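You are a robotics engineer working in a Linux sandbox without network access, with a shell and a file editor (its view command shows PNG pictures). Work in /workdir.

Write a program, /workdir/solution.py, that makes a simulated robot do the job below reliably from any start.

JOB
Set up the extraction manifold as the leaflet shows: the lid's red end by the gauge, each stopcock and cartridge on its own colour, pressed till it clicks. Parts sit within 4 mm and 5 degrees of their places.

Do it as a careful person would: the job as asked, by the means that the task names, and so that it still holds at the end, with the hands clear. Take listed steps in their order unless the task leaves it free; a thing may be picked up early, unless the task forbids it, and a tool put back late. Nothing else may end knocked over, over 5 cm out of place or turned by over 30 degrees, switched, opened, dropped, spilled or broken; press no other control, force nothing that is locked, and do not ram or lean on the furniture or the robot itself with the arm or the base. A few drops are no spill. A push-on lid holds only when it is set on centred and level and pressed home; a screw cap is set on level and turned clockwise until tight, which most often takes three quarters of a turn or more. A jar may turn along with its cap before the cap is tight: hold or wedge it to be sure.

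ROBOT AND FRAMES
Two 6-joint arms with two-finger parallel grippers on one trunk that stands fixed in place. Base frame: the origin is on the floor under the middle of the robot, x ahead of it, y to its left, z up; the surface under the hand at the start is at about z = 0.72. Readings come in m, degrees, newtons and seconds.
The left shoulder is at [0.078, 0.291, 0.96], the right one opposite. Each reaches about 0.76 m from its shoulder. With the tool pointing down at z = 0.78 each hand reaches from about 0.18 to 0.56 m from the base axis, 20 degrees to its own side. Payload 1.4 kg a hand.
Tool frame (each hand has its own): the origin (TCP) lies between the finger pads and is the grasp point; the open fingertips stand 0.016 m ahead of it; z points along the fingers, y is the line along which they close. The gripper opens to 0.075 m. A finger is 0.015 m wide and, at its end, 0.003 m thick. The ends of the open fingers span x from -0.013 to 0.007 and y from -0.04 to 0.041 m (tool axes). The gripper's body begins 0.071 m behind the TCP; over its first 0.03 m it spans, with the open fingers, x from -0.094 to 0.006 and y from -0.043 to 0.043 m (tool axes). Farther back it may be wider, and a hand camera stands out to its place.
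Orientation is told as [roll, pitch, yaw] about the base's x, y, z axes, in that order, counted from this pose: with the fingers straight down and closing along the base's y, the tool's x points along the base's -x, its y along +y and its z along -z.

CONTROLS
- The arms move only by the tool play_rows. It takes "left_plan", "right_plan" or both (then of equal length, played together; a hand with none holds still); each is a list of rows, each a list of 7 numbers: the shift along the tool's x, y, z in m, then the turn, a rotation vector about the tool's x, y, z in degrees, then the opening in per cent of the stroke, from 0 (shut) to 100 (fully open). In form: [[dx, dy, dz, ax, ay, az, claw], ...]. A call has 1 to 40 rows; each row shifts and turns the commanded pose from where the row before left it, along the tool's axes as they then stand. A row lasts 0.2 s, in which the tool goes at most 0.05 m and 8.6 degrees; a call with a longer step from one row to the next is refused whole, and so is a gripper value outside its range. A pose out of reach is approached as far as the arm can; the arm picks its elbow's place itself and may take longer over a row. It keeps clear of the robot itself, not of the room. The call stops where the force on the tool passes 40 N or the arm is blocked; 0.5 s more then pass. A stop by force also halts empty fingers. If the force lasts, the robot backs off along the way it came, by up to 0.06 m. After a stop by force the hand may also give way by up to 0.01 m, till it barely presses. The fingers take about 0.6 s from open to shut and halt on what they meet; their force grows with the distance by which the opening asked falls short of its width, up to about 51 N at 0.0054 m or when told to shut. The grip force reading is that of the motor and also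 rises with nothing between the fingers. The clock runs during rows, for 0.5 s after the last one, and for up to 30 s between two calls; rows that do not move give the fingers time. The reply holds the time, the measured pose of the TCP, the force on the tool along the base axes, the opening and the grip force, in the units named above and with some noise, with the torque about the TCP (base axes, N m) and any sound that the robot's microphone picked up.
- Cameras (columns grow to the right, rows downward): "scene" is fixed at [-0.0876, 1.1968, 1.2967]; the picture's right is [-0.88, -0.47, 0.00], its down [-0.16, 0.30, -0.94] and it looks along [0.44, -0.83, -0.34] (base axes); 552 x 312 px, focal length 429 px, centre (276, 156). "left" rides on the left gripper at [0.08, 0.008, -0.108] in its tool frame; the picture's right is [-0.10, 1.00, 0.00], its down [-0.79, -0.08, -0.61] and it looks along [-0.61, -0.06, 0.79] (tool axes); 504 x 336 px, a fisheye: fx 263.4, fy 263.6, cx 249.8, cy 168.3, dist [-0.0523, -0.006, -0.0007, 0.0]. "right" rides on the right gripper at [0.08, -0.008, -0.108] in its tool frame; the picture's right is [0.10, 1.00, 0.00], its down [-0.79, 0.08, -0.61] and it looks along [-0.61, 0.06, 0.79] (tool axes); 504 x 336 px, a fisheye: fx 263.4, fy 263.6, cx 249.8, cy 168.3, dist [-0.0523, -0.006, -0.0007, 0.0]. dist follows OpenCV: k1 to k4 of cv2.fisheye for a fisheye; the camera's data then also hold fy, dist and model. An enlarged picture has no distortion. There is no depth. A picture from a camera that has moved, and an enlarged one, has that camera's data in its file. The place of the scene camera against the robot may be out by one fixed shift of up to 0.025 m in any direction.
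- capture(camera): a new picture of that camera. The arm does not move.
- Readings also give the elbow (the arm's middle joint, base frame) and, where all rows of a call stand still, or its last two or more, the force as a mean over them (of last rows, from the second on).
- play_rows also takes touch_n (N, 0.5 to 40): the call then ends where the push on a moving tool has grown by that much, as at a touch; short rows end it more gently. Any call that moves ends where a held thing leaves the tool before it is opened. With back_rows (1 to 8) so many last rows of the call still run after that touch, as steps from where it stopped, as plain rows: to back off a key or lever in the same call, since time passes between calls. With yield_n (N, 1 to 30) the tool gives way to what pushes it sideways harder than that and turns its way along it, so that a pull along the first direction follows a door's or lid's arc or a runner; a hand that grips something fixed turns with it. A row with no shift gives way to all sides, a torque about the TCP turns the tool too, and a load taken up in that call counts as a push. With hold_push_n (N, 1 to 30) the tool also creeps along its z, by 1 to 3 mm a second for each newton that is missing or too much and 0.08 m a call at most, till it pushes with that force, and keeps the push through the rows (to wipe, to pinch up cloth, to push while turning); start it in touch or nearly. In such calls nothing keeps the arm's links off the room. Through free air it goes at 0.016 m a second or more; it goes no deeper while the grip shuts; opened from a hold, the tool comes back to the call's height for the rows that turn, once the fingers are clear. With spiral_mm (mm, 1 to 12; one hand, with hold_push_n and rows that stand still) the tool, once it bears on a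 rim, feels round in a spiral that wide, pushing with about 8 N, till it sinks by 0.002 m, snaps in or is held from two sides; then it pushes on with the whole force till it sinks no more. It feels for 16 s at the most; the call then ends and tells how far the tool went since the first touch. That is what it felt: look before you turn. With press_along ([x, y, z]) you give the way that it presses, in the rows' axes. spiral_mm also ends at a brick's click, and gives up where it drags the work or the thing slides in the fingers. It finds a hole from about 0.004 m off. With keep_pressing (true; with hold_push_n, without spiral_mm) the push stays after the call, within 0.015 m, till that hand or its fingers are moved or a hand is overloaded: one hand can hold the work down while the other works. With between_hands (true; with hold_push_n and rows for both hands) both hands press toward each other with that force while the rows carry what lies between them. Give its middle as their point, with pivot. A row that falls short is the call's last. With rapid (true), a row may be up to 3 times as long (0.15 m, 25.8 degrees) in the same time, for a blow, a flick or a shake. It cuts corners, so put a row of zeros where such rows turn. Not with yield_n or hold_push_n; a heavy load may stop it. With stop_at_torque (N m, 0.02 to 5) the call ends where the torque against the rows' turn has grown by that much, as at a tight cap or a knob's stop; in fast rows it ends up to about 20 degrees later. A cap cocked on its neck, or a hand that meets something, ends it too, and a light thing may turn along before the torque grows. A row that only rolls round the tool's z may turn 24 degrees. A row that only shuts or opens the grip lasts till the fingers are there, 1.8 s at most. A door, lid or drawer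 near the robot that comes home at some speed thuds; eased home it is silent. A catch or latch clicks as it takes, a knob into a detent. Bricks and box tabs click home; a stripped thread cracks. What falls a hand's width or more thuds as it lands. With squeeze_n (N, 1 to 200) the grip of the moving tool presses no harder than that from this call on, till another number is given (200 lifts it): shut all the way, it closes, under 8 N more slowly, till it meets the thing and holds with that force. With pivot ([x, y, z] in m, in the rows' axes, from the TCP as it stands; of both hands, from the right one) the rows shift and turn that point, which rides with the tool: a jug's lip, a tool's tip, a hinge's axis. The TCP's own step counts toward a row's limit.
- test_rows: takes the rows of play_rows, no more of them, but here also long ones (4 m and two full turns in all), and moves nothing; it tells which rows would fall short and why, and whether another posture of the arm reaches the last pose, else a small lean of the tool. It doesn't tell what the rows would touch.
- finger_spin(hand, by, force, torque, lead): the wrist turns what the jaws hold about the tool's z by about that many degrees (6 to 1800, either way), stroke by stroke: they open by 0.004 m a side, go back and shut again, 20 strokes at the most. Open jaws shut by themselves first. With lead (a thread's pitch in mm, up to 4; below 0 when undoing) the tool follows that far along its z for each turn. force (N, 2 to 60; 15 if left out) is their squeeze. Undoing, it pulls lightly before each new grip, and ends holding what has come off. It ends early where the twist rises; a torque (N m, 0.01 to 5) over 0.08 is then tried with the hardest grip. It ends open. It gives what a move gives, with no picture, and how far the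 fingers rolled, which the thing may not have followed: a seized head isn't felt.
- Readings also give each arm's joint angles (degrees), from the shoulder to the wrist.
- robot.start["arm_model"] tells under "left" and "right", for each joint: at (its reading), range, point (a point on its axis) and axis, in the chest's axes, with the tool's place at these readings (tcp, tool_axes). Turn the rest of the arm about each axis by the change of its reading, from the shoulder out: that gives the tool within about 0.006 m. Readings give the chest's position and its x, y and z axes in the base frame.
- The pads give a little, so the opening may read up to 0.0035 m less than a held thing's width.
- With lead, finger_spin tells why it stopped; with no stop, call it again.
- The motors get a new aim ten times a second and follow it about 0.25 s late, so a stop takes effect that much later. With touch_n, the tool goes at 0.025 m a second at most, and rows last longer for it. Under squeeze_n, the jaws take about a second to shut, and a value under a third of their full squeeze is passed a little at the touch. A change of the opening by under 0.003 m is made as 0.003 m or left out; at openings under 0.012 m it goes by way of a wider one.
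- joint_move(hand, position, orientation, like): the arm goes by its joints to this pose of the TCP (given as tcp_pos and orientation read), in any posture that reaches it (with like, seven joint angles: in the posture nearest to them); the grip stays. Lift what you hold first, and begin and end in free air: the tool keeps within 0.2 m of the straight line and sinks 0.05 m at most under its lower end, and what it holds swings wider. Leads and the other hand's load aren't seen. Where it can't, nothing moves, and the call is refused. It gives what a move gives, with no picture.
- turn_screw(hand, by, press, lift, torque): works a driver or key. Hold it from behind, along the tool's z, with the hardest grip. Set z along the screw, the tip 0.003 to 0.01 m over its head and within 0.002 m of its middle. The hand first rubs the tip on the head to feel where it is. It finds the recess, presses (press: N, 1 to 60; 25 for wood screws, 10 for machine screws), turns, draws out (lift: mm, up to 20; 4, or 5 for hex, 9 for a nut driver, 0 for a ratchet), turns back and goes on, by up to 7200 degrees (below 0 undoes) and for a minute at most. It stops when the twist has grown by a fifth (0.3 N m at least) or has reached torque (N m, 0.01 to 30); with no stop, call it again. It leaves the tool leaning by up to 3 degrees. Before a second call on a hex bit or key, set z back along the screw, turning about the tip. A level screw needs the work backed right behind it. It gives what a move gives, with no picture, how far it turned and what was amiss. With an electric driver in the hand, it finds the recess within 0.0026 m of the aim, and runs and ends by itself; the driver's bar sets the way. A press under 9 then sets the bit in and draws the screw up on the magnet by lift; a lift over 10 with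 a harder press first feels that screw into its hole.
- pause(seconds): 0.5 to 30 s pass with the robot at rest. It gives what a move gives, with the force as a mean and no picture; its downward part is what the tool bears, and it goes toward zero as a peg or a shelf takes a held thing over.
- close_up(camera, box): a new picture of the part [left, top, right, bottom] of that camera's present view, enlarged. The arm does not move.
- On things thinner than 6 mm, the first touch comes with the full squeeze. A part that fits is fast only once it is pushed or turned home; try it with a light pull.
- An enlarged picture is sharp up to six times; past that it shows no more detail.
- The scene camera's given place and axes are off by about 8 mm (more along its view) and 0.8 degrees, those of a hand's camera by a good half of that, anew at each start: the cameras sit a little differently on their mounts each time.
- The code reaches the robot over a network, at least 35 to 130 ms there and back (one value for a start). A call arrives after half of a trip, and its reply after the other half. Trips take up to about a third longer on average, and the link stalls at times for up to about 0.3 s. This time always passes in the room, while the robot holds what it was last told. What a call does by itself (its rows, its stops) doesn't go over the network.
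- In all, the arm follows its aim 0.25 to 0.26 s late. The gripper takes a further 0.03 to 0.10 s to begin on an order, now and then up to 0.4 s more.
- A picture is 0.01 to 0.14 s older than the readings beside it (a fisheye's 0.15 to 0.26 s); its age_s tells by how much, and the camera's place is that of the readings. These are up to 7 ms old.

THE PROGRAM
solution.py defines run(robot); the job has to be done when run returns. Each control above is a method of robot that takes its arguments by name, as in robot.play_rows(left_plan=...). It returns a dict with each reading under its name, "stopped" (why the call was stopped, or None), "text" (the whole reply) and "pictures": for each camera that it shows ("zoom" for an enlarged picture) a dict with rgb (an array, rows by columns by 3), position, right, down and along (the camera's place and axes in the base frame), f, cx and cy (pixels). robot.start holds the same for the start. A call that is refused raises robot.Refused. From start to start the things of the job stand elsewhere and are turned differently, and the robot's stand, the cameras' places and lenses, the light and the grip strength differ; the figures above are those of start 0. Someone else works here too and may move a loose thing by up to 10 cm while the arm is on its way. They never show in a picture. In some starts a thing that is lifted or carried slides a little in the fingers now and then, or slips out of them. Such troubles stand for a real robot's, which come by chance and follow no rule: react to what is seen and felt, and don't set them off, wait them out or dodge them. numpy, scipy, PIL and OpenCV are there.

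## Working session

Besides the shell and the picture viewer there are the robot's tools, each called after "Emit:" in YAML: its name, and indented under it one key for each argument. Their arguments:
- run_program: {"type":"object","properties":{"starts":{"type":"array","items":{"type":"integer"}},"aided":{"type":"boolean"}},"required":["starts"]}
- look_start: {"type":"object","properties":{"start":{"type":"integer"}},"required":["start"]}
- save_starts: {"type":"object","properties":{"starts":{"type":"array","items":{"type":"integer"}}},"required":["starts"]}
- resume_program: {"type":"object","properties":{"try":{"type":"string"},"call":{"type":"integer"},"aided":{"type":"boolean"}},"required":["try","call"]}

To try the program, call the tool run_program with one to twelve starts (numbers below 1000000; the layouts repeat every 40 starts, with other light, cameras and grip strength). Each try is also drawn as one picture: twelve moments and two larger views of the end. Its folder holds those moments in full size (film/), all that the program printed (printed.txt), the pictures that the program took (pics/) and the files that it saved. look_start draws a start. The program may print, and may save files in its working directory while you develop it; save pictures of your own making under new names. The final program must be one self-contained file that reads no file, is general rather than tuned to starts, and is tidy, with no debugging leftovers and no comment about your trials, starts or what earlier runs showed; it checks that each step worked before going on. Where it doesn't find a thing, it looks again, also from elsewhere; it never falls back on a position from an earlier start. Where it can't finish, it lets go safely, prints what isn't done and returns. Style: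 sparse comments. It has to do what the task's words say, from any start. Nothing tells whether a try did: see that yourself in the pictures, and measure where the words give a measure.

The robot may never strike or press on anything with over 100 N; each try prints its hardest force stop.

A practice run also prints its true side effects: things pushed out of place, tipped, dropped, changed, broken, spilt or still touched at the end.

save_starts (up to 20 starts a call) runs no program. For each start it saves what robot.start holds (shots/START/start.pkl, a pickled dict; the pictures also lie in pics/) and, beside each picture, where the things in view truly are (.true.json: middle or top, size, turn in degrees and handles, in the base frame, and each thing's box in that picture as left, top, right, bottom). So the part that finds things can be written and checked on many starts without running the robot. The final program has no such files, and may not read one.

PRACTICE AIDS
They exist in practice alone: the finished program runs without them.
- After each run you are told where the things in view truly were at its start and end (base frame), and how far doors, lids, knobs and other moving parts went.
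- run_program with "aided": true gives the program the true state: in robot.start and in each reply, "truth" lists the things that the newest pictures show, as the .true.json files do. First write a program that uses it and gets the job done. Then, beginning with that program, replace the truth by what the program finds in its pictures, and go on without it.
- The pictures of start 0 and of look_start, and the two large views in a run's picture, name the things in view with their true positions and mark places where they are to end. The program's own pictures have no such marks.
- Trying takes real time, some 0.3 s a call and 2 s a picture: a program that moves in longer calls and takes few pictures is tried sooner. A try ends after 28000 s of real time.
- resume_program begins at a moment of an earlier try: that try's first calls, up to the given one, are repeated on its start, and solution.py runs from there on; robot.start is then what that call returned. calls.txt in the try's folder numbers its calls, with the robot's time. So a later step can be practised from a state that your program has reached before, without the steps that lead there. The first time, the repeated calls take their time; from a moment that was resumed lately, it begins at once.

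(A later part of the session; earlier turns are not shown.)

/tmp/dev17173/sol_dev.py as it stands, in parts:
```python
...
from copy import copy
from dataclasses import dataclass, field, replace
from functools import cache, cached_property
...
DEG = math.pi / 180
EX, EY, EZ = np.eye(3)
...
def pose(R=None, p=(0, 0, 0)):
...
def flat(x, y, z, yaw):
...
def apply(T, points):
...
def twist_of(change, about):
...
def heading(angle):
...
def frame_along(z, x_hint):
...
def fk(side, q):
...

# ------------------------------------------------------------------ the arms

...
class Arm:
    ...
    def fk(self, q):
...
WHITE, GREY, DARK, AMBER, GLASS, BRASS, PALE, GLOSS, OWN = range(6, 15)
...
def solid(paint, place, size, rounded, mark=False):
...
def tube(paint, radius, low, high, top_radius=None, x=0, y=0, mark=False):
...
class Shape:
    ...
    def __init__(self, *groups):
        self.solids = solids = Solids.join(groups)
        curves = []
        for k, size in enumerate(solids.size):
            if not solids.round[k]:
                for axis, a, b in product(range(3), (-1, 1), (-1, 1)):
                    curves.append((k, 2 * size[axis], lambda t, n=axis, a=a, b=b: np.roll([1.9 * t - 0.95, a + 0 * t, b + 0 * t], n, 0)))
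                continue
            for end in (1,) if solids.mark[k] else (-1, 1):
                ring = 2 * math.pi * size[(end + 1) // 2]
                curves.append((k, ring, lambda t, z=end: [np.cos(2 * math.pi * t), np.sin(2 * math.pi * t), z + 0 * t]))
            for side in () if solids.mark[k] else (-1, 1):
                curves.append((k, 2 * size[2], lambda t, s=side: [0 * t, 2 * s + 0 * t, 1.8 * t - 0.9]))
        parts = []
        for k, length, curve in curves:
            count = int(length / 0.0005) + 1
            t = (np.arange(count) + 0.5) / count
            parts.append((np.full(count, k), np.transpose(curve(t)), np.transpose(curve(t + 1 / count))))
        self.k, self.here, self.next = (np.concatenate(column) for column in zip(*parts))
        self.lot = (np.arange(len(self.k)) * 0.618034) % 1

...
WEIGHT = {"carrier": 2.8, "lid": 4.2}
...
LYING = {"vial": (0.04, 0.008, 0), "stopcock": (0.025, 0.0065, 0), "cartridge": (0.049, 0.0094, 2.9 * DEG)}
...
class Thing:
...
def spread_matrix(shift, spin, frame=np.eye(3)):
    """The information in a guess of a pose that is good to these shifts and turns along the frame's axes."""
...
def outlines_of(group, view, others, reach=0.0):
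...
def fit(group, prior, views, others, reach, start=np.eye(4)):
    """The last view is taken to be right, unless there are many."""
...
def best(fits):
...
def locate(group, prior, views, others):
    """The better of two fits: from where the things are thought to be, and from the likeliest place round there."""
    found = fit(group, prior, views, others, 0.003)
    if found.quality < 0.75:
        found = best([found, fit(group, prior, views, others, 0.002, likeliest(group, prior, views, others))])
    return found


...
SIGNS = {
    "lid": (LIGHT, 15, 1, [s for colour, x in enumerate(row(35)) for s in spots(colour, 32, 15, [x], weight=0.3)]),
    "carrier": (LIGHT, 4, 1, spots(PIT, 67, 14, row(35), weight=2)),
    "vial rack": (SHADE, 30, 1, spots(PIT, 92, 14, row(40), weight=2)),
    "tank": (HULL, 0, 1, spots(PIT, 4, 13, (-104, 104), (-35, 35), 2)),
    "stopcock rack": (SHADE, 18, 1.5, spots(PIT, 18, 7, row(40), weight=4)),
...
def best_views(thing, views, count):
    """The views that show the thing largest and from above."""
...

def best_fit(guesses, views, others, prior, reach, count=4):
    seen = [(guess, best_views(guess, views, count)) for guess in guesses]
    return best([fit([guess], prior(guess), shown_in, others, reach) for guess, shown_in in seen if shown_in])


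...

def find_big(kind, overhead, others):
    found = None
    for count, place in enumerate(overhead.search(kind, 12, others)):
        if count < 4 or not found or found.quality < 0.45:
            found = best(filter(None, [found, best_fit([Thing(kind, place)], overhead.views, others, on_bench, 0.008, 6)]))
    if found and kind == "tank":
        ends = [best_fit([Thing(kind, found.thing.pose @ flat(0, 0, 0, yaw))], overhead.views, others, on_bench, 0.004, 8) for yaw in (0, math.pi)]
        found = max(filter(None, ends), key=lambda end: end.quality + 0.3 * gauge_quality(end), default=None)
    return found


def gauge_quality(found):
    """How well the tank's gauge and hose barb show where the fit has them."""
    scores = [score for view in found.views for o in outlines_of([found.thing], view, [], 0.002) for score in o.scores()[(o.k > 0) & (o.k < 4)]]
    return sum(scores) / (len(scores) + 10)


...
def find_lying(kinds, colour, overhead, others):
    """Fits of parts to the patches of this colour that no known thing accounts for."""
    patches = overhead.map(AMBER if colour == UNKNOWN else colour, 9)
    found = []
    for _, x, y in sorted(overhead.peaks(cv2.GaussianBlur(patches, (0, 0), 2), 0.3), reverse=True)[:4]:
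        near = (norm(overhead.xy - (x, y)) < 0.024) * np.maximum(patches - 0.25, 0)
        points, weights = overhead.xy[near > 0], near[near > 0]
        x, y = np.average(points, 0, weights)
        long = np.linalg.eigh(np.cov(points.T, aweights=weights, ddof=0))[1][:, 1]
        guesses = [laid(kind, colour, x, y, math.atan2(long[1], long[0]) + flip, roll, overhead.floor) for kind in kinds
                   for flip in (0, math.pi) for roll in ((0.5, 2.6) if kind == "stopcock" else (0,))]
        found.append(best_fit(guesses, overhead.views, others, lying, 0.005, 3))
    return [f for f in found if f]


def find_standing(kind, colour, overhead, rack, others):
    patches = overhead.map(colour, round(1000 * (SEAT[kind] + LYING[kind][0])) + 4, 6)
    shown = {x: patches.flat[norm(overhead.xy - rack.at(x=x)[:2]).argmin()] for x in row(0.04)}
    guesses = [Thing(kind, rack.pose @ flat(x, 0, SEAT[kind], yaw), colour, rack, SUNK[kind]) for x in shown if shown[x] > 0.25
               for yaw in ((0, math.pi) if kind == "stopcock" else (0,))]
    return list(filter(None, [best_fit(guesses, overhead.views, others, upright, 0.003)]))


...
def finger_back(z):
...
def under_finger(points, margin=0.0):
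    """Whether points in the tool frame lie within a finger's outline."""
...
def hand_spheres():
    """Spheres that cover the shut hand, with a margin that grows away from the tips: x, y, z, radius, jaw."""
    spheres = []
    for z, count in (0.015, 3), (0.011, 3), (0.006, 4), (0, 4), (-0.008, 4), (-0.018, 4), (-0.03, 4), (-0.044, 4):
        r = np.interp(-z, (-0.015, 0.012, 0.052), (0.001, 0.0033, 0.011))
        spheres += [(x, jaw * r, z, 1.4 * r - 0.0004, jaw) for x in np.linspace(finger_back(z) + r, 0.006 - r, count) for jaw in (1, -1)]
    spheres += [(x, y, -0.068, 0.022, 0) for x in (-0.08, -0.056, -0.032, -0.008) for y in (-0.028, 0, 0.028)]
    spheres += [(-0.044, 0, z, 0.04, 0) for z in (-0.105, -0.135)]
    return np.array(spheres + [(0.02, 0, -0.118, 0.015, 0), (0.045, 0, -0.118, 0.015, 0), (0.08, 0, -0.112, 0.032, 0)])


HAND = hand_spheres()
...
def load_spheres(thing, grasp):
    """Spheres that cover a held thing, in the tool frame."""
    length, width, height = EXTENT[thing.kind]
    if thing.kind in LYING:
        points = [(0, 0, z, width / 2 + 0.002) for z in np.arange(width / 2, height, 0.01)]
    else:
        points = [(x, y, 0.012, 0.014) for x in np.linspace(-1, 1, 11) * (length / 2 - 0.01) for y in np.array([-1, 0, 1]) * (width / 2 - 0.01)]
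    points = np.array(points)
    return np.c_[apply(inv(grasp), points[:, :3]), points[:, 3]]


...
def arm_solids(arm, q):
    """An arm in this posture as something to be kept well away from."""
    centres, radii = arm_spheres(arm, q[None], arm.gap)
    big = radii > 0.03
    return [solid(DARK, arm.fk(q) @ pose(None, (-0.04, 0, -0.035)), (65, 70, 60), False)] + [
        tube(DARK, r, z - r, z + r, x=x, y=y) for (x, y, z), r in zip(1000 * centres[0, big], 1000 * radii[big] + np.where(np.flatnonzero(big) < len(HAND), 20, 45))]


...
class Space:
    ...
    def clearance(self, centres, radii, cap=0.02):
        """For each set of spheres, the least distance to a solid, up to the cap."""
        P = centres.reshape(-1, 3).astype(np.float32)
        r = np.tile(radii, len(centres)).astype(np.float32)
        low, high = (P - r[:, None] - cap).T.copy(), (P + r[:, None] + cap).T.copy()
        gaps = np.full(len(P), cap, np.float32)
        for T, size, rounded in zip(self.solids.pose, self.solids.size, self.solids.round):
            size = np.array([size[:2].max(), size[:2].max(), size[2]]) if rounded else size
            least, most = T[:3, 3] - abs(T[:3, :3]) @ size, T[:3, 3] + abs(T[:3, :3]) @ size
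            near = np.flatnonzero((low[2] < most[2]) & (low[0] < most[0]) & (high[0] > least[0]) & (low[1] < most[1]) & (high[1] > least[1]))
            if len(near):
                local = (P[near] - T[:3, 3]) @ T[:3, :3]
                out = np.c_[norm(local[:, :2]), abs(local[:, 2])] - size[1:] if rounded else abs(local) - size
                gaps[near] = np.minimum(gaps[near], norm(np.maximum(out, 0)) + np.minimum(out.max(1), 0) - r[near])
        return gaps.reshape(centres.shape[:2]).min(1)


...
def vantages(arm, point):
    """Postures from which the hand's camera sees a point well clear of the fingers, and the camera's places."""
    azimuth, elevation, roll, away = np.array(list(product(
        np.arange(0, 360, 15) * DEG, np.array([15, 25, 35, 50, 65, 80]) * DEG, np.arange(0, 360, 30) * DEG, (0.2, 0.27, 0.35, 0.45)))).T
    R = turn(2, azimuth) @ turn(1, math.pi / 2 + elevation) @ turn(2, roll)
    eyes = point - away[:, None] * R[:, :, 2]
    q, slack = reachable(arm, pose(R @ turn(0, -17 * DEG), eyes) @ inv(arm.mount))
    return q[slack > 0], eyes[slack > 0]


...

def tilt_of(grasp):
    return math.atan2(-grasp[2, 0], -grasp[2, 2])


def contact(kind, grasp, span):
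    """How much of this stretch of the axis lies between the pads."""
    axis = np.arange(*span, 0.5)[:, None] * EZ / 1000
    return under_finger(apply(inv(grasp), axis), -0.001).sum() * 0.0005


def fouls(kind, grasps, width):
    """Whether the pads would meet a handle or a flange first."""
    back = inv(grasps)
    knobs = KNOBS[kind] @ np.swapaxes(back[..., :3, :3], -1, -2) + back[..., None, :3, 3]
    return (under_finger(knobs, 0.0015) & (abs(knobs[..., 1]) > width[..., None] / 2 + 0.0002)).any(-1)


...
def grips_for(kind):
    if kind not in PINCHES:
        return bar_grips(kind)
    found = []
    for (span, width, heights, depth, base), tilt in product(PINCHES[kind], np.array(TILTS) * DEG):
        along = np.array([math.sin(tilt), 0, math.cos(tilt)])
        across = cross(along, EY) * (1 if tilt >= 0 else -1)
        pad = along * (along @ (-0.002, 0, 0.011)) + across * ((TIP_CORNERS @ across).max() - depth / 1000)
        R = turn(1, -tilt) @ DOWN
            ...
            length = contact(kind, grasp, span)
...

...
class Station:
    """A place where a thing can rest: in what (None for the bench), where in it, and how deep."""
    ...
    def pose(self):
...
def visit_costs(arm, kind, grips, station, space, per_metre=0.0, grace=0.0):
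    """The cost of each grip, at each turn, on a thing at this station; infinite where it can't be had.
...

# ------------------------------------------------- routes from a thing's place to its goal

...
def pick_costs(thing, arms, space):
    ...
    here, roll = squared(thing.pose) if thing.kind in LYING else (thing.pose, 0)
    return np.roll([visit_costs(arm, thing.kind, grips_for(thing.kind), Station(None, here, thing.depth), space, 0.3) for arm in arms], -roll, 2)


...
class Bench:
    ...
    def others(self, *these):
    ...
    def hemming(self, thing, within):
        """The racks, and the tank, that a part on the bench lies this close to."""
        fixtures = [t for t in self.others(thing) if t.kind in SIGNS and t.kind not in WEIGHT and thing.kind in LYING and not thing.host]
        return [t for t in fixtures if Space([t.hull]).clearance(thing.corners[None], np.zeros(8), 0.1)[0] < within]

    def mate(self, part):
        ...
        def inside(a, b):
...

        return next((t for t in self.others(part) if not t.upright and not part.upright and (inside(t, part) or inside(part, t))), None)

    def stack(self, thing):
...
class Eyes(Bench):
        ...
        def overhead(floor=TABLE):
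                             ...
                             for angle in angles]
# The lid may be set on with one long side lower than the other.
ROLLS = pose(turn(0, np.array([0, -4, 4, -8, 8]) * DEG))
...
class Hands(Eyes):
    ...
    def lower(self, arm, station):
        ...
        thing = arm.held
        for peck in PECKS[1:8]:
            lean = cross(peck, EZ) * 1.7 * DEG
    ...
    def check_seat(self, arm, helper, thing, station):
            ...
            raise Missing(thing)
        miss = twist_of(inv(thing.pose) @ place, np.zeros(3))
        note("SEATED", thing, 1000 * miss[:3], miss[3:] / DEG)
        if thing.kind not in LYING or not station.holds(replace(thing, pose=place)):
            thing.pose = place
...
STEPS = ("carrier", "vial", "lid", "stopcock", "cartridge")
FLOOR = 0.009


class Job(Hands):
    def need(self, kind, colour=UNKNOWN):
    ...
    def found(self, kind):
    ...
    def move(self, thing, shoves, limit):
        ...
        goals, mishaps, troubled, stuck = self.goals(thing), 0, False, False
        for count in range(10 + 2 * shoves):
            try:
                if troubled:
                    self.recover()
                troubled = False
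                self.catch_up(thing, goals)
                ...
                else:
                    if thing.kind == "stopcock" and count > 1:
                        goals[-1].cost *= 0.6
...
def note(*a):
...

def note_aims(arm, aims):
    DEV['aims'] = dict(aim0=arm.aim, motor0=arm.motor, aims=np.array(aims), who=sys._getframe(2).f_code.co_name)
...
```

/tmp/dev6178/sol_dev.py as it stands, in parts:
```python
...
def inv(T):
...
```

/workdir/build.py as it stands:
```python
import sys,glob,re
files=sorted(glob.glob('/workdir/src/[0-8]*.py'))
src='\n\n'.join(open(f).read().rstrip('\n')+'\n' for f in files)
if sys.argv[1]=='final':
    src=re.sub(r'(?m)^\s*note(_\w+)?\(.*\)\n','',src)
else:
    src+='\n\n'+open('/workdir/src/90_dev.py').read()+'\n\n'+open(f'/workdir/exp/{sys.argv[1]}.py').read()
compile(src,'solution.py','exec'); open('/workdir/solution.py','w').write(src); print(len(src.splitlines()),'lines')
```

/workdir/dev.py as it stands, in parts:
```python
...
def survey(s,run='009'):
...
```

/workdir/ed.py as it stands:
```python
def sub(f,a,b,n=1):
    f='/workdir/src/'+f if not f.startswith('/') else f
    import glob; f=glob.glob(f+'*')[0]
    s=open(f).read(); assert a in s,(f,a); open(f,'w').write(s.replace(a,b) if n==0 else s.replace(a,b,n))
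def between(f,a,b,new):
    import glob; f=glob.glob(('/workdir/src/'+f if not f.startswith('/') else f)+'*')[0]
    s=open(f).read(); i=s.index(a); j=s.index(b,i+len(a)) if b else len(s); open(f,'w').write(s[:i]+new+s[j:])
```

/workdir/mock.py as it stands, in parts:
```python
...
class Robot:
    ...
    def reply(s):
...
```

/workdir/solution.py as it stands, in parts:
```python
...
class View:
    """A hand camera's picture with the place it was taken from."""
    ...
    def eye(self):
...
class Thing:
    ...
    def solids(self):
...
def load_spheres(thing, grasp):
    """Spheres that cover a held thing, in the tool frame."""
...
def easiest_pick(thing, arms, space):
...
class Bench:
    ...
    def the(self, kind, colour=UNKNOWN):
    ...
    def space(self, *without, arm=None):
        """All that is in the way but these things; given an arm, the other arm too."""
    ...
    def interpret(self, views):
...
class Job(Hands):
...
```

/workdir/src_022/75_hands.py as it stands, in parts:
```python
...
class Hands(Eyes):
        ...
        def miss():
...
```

```bash
cd /workdir; cat > e138.py <<'E'
from ed import *
sub('10','dataclass, field, replace','dataclass, replace')
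between('62','def tilt_of(grasp):','def fouls','''def contact(grasp, stretch):
    """How much of this stretch of the axis lies between the pads."""
    axis = np.arange(*stretch, 0.5)[:, None] * EZ / 1000
    return under_finger(apply(inv(grasp), axis), -0.001).sum() * 0.0005


''')
sub('62','for (span, width, heights, depth, base), tilt','for (stretch, width, heights, depth, base), tilt')
sub('62','contact(kind, grasp, span)','contact(grasp, stretch)')
sub('90','def note_aims(','''def tilt_of(grasp):
    return math.atan2(-grasp[2, 0], -grasp[2, 2])


def note_aims(''')
sub('75','''        miss = twist_of(inv(thing.pose) @ place, np.zeros(3))
        note("SEATED", thing, 1000 * miss[:3], miss[3:] / DEG)
''','''        note("SEATED", thing, twist_of(inv(thing.pose) @ place, np.zeros(3)) * np.repeat((1000, 1 / DEG), 3))
''')
between('75','PECKS = ','# The lid may','PECKS = [np.zeros(3)] * 2 + [1.3 * heading(angle * DEG) for angle in (0, 180, 60, 240, 120, 300)]\n')
sub('75','PECKS[1:8]','PECKS[1:]')
sub('80','count > 1:','count > 3:')
sub('80','FLOOR = 0.009\n','''FLOOR = 0.009
# Seconds after which no further attempt is begun.
PATIENCE = 4000
''')
sub('80','''        for count in range(10 + 2 * shoves):
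            try:
''','''        for count in range(10 + 2 * shoves):
            if self.arms[0].reply["time_s"] > PATIENCE:
                break
            try:
''')
# priors
between('50','def best_fit(','def find_big','''def leeway(guess):
    """How far a first guess may be off."""
    if guess.kind in SIGNS:
        return spread_matrix((0.02, 0.02, 0.003), (0.002, 0.002, 0.2))
    if guess.upright:
        return spread_matrix((0.003, 0.003, 0.001), (0.03, 0.03, 1))
    return spread_matrix((0.001, 0.01, 0.01), (0.3, 0.01, 0.6), frame_along(guess.axis, EZ))


def best_fit(guesses, views, others, reach, count=4):
    seen = [(guess, best_views(guess, views, count)) for guess in guesses]
    return best([fit([guess], leeway(guess), shown_in, others, reach) for guess, shown_in in seen if shown_in])


''')
sub('50','others, on_bench, 0.008, 6','others, 0.008, 6')
sub('50','''        ends = [best_fit([Thing(kind, found.thing.pose @ flat(0, 0, 0, yaw))], overhead.views, others, on_bench, 0.004, 8) for yaw in (0, math.pi)]
''','''        guesses = [Thing(kind, found.thing.pose @ flat(0, 0, 0, yaw)) for yaw in (0, math.pi)]
        ends = [best_fit([guess], overhead.views, others, 0.004, 8) for guess in guesses]
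''')
sub('50','others, lying, 0.005, 3','others, 0.005, 3')
sub('50','others, upright, 0.003','others, 0.003')
sub('50','''    scores = [score for view in found.views for o in outlines_of([found.thing], view, [], 0.002) for score in o.scores()[(o.k > 0) & (o.k < 4)]]
''','''    outlines = [o for view in found.views for o in outlines_of([found.thing], view, [], 0.002)]
    scores = [score for o in outlines for score in o.scores()[(o.k > 0) & (o.k < 4)]]
''')
sub('60','''        spheres += [(x, jaw * r, z, 1.4 * r - 0.0004, jaw) for x in np.linspace(finger_back(z) + r, 0.006 - r, count) for jaw in (1, -1)]
''','''        across = np.linspace(finger_back(z) + r, 0.006 - r, count)
        spheres += [(x, jaw * r, z, 1.4 * r - 0.0004, jaw) for x in across for jaw in (1, -1)]
''')
sub('60','''        points = [(x, y, 0.012, 0.014) for x in np.linspace(-1, 1, 11) * (length / 2 - 0.01) for y in np.array([-1, 0, 1]) * (width / 2 - 0.01)]
''','''        grid = product(np.linspace(-1, 1, 11) * (length / 2 - 0.01), np.array([-1, 0, 1]) * (width / 2 - 0.01))
        points = [(x, y, 0.012, 0.014) for x, y in grid]
''')
between('60','''    big = radii > 0.03
    return [solid(DARK''','\n\n\n','''    big = np.flatnonzero(radii > 0.03)
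    wide = 1000 * radii[big] + np.where(big < len(HAND), 20, 45)
    hand = solid(DARK, arm.fk(q) @ pose(None, (-0.04, 0, -0.035)), (65, 70, 60), False)
    return [hand] + [tube(DARK, r, z - r, z + r, x=x, y=y) for (x, y, z), r in zip(1000 * centres[0, big], wide)]''')
sub('60','''            near = np.flatnonzero((low[2] < most[2]) & (low[0] < most[0]) & (high[0] > least[0]) & (low[1] < most[1]) & (high[1] > least[1]))
''','''            beside = (low[0] < most[0]) & (high[0] > least[0]) & (low[1] < most[1]) & (high[1] > least[1])
            near = np.flatnonzero(beside & (low[2] < most[2]))
''')
sub('60','''        np.arange(0, 360, 15) * DEG, np.array([15, 25, 35, 50, 65, 80]) * DEG, np.arange(0, 360, 30) * DEG, (0.2, 0.27, 0.35, 0.45)))).T
''','''        np.arange(0, 360, 15) * DEG, np.array([15, 25, 35, 50, 65, 80]) * DEG, np.arange(0, 360, 30) * DEG,
        (0.2, 0.27, 0.35, 0.45)))).T
''')
sub('64','''    return np.roll([visit_costs(arm, thing.kind, grips_for(thing.kind), Station(None, here, thing.depth), space, 0.3) for arm in arms], -roll, 2)
''','''    station = Station(None, here, thing.depth)
    return np.roll([visit_costs(arm, thing.kind, grips_for(thing.kind), station, space, 0.3) for arm in arms], -roll, 2)
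''')
sub('70','''        fixtures = [t for t in self.others(thing) if t.kind in SIGNS and t.kind not in WEIGHT and thing.kind in LYING and not thing.host]
''','''        loose = thing.kind in LYING and not thing.host
        fixtures = [t for t in self.others(thing) if loose and t.kind in SIGNS and t.kind not in WEIGHT]
''')
sub('70','''        return next((t for t in self.others(part) if not t.upright and not part.upright and (inside(t, part) or inside(part, t))), None)
''','''        lying = [t for t in self.others(part) if not t.upright and not part.upright]
        return next((t for t in lying if inside(t, part) or inside(part, t)), None)
''')
sub('35','''                    curves.append((k, 2 * size[axis], lambda t, n=axis, a=a, b=b: np.roll([1.9 * t - 0.95, a + 0 * t, b + 0 * t], n, 0)))
''','''                    curves.append((k, 2 * size[axis],
                                   lambda t, n=axis, a=a, b=b: np.roll([1.9 * t - 0.95, a + 0 * t, b + 0 * t], n, 0)))
''')
sub('20','# ------------------------------------------------------------------ the arms','# ---------------------------------------------------------------- the arms')
sub('64','# ------------------------------------------------- routes from','# ---------------------------------------------------------------- routes from')
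E
PYTHONPATH=/workdir python3 e138.py; grep -n "best_fit(\|on_bench\|\bupright(\|\blying(" src/*.py | cut -c1-150; grep -n "^# ---" src/*.py; grep -n "SIGNS = " -A8 src/*.py | cut -c1-140;  python3 build.py final; python3 lint.py | head -8; cat dev.py | head -40
```

```text
src/40_fit.py:38:    def upright(self):
src/50_find.py:126:def best_fit(guesses, views, others, reach, count=4):
src/50_find.py:135:            found = best(filter(None, [found, best_fit([Thing(kind, place)], overhead.views, others, 0.008, 6)]))
src/50_find.py:138:        ends = [best_fit([guess], overhead.views, others, 0.004, 8) for guess in guesses]
src/50_find.py:168:        found.append(best_fit(guesses, overhead.views, others, 0.005, 3))
src/50_find.py:177:    return list(filter(None, [best_fit(guesses, overhead.views, others, 0.003)]))
src/62_grips.py:113:    def upright(self):
src/10_base.py:33:# ---------------------------------------------------------------- geometry
src/10_base.py:135:# -------------------------------------------------------------- kinematics
src/20_arm.py:1:# ---------------------------------------------------------------- the arms
src/30_view.py:1:# ---------------------------------------------------------------- the cameras
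src/35_shapes.py:1:# ------------------------------------------------------------------- shapes
src/40_fit.py:1:# ------------------------------------------------------- fitting shapes to pictures
src/50_find.py:1:# ---------------------------------------------------------------- finding things
src/60_space.py:1:# ---------------------------------------------------------------- keeping clear
src/62_grips.py:1:# ---------------------------------------------------------------- choosing grips
src/64_routes.py:1:# ---------------------------------------------------------------- routes from a thing's place to its goal
src/70_bench.py:1:# ---------------------------------------------------------------- what the robot knows of the bench
src/72_eyes.py:1:# ---------------------------------------------------------------- moving the arms, and looking again
src/75_hands.py:1:# ---------------------------------------------------------------- picking and putting
src/80_job.py:1:# ---------------------------------------------------------------- the job
src/50_find.py:13:SIGNS = {
src/50_find.py-14-    "lid": (LIGHT, 15, 1, [s for colour, x in enumerate(row(35)) for s in spots(colour, 32, 15, [x], weight=0.3)]),
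src/50_find.py-15-    "carrier": (LIGHT, 4, 1, spots(PIT, 67, 14, row(35), weight=2)),
src/50_find.py-16-    "vial rack": (SHADE, 30, 1, spots(PIT, 92, 14, row(40), weight=2)),
src/50_find.py-17-    "tank": (HULL, 0, 1, spots(PIT, 4, 13, (-104, 104), (-35, 35), 2)),
src/50_find.py-18-    "stopcock rack": (SHADE, 18, 1.5, spots(PIT, 18, 7, row(40), weight=4)),
src/50_find.py-19-    "cartridge rack": (SHADE, 25, 1, spots(PIT, 30, 13, row(40), weight=2) + spots(BRIGHT, 56, 8, row(40), weight=0.8)
src/50_find.py-20-                       + spots(BRIGHT, 56, 8, row(40)[1:] - 20, weight=-0.6)),
src/50_find.py-21-}
3006 lines
unused def run
attrs never read set()
longest line 134 over 140: 0
['"""Takes note that hereabouts the tool is off by this much."""', 'trials = np.tile(leaders, (count // 6, 1)) + shrink * DRAWS[:count]', 'changes = motion(trials @ spread.T, group[0].centre)', 'score = sum(o.agreement(changes, blur) for o in outlines) / (sum(map(len, outlines)) + 30) - 0.004 * norm(trials) ** 2', 'leaders = trials[np.argsort(-score)[:6]]', '"""Takes note of parts that have come to lie beside this one."""', 'print("The manifold is set up." if home else "All parts are on, but the lid is not seen to lie level in the tank.")', 'print(f"Stopped ({trouble}). Steps not done: {\', \'.join(steps)}.")']
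import sys,glob,pickle,types,time,json
import numpy as np
np.set_printoptions(precision=3,suppress=True,linewidth=200)
def load(files=None):
    src=''.join(open(f).read()+'\n\n' for f in files or sorted(glob.glob('/workdir/src/[0-9]*.py')))
    import os; d=f'/tmp/dev{os.getpid()}'; os.makedirs(d,exist_ok=True); open(d+'/sol_dev.py','w').write(src)
    sys.path.insert(0,d); import sol_dev; return sol_dev
S=load(); globals().update({k:v for k,v in vars(S).items() if not k.startswith('__')})
from mont import mont
def survey(s,run='009'):
    log,start=pickle.load(open(f'/workdir/runs/{run}_start{s}/survey.pkl','rb'))
    robot=types.SimpleNamespace(start=start)
    A={sd:Arm(robot,sd) for sd in SIDES}
    V=[View(start['pictures'][sd],A[sd]) for sd in SIDES]
    for l in log:
        a=A[l['side']]; a.motor,a.way,a.gap=l['motor'],l['way'],l['gap']; V.append(View(l['pic'],a))
    return A,V
def show(ims,name,cols=2,scale=1.0): mont([np.ascontiguousarray(i[...,::-1]) if i.ndim==3 else cv2.cvtColor(i,cv2.COLOR_GRAY2BGR) for i in ims],f'/workdir/v/{name}.png',cols,scale)
def calibrated(s,run='009',extra=None):
    A,V=survey(s,run)
    Z=[]
    if extra:
        for l in pickle.load(open(f'/workdir/runs/{extra}_start{s}/log.pkl','rb')):
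            a=A[l['side']]; a.read(l['r']); a.way=np.sign(l['qc']-a.motor)*0.7
            Z+=[View(z,a) for z in l['zooms']]; 
            V.append(View(l['pic'],a)); V[-1].zooms=Z[len(Z)-len(l['zooms']):]
    pts=calibrate(list(A.values()),V)
    for v in V:
        for z in getattr(v,'zooms',[]): z.place(v.q-v.motor-v.arm.wind(v.motor,v.way))
    for a in A.values(): a.cast=bench_cast([v for v in V if v.arm is a])
    return (A,V,pts,Z) if extra else (A,V,pts)
def draw(view,things,others=(),scale=1,crop=None,reach=.002):
    im=cv2.resize(view.rgb,None,fx=scale,fy=scale,interpolation=cv2.INTER_CUBIC); allp=[]
    m=cv2.resize(view.mask,None,fx=scale,fy=scale,interpolation=cv2.INTER_NEAREST); cv2.drawContours(im,cv2.findContours(m,1,1)[0],-1,(0,120,255),1)
    for o in outlines_of(list(things),view,list(others),reach):
        allp.append(o.pixels)
        for p,s in zip(o.pixels,o.scores()):
            cv2.circle(im,np.round(((p+.5)*scale-.5)*8).astype(int),6,(0,255,255) if s>.3 else (255,0,255),-1,cv2.LINE_AA,3)
    if crop:
        if not allp: return None
```

```bash
cd /workdir; sed -i -E 's/^# -{20,} /# ---------------------------------------------------------------- /' src/[0-8]*.py; grep -n "def bench" -A16 dev.py; cat > t134.py <<'E'
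import sys,glob,importlib.util,pickle,types,numpy as np
def load(path,name):
    sp=importlib.util.spec_from_file_location(name,path); m=importlib.util.module_from_spec(sp); sys.modules[name]=m; sp.loader.exec_module(m); return m
def interp(M,s):
    log,start=pickle.load(open(f'/workdir/runs/009_start{s}/survey.pkl','rb'))
    J=M.Job(types.SimpleNamespace(start=start)); A={a.side:a for a in J.arms}
    V=[M.View(start['pictures'][sd],A[sd]) for sd in M.SIDES]
    for l in log:
        a=A[l['side']]; a.motor,a.way,a.gap=l['motor'],l['way'],l['gap']; V.append(M.View(l['pic'],a))
    J.interpret(V); return J
M=load(sys.argv[1],'m'); J=interp(M,int(sys.argv[2]))
a=J.arms[0]; sp=J.space(arm=a)
print(len(J.things),np.round(sum(np.abs(t.pose).sum() for t in J.things),6),len(J.posts),np.round(np.abs(sp.solids.pose).sum(),6),np.round(sp.solids.size.sum(),6),np.round(M.load_spheres(J.the('lid'),np.eye(4)).sum(),6),np.round(M.easiest_pick(J.the('stopcock',2),J.arms,sp),6))
E
python3 build.py final; python3 t134.py solution.py 3 & python3 t134.py runs/034_start59/solution.py 3; wait
```

```text
46:def bench(s,fresh=False):
47-    import os
48-    f=f'/workdir/cache/bench{s}.pkl'; os.makedirs('/workdir/cache',exist_ok=True)
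49-    A,V=survey(s); B=Bench.__new__(Bench); B.robot=None; B.arms=list(A.values()); B.things=[]; B.posts=[]; B.arms[0].other,B.arms[1].other=B.arms[::-1]
50-    if fresh or not os.path.exists(f):
51-        B.interpret(V); pickle.dump((B.things,B.posts,[(a.offset,a.mount,a.base,a.cast) for a in B.arms]),open(f,'wb'))
52-    B.things,B.posts,ar=pickle.load(open(f,'rb'))
53-    B.marks=np.array([p.pose[0,:3,3]+(p.size[0,2]-.01)*EZ for p in B.posts]).reshape(-1,3)
54-    for a,x in zip(B.arms,ar): a.offset,a.mount,a.base,a.cast=x
55-    for v in V: v.place()
56-    B.views=V; B.outline=cv2.convexHull(np.float32([t.corners[:, :2] for t in B.things]).reshape(-1, 2))[:, 0]
57-    return B
58-def fits(run):
59-    out={}
60-    with open(f'/workdir/runs/{run}/fits.pkl','rb') as f:
61-        while True:
62-            try: d=pickle.load(f)
3006 lines
24 145.550624 46 704.107622 13.273342 0.858 8.429806
24 145.550624 46 704.107622 13.273342 0.858 8.429806
```

```bash
cd /workdir; (python3 t51.py 1 > m1.txt 2>&1 &  python3 t51.py 8 > m2.txt 2>&1; wait); cat m1.txt m2.txt | tail; python3 build.py final; cp solution.py final_035.py; cp -r src src_035; tail -22 solution.py; ls runs | sed 's/.*start//' | sort -nu | tr '\n' ' '
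```

```text
1 t1128 pics175 cpu40  |c l3t10 |v l0t-0 |v l0t-0 |v l0t-0 |v l0t15 |v l0t15 |v l0t30 |l? |l? |l? SHOVE(lid)80 r6t50 l0t-0 |rs r8t90 l0t30 |os l10t-180 r5t90 l0t30 |ys r5t70 l0t30 |gs l5t70 l0t30 |bs l5t70 l0t30 |ps r5t70 l0t30 |rc l3t-50 |oc l5t-60 |yc r16t120 l6t-60 |gc r6t70 |bc l3t-60 |pc l1t-42 home True
8 t1124 pics163 cpu42  |c l10t40 SEAT6 |v l0t45 |v r0t45 |v r0t30 |v r0t45 |v r0t45 |v l0t30 |l? |l? |l? SHOVE(lid)60 r8t30 r2t40 |rs r10t90 r1t45 |os r7t90 r2t45 |ys r2t45 |gs? |bs r9t-180 l4t62 |ps r6t70 l2t30 |gs? |gs? SHOVE(green stopcock)45 r8t80 r4t55 |rc r3t-30 |oc r3t-42 |yc r4t-60 |gc r4t70 |bc r9t90 SEAT6 |pc r6t70 home True
3006 lines
        return False

    def park(self):
        self.let_go()
        for arm in self.arms:
            with suppress(Failed, self.robot.Refused):
                self.travel(arm, RETREATS[1], STROKE)


def run(robot):
    job, steps, home = Job(robot), list(STEPS), True
    try:
        job.take_stock()
        while steps:
            job.place(job.members(steps[0]))
            if steps.pop(0) in PARTS:
                home = job.lid_is_home()
        print("The manifold is set up." if home else "All parts are on, but the lid is not seen to lie level in the tank.")
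    except (Failed, robot.Refused) as trouble:
        print(f"Stopped ({trouble}). Steps not done: {', '.join(steps)}.")
    finally:
        job.park()
0 1 2 3 4 5 6 7 8 9 10 11 12 13 14 15 16 17 18 19 20 21 22 23 24 25 26 27 28 29 30 31 32 33 34 35 36 37 38 39 40 41 42 43 44 45 46 47 48 49 50 51 52 53 54 55 56 57 58 59 60 61 62 63 64 65 66 67 68 69 70 71 76 79 82 85 86 88 89 101 102 108 109 119 128 148 159 188 189 199 228 229 268 269 309 
```

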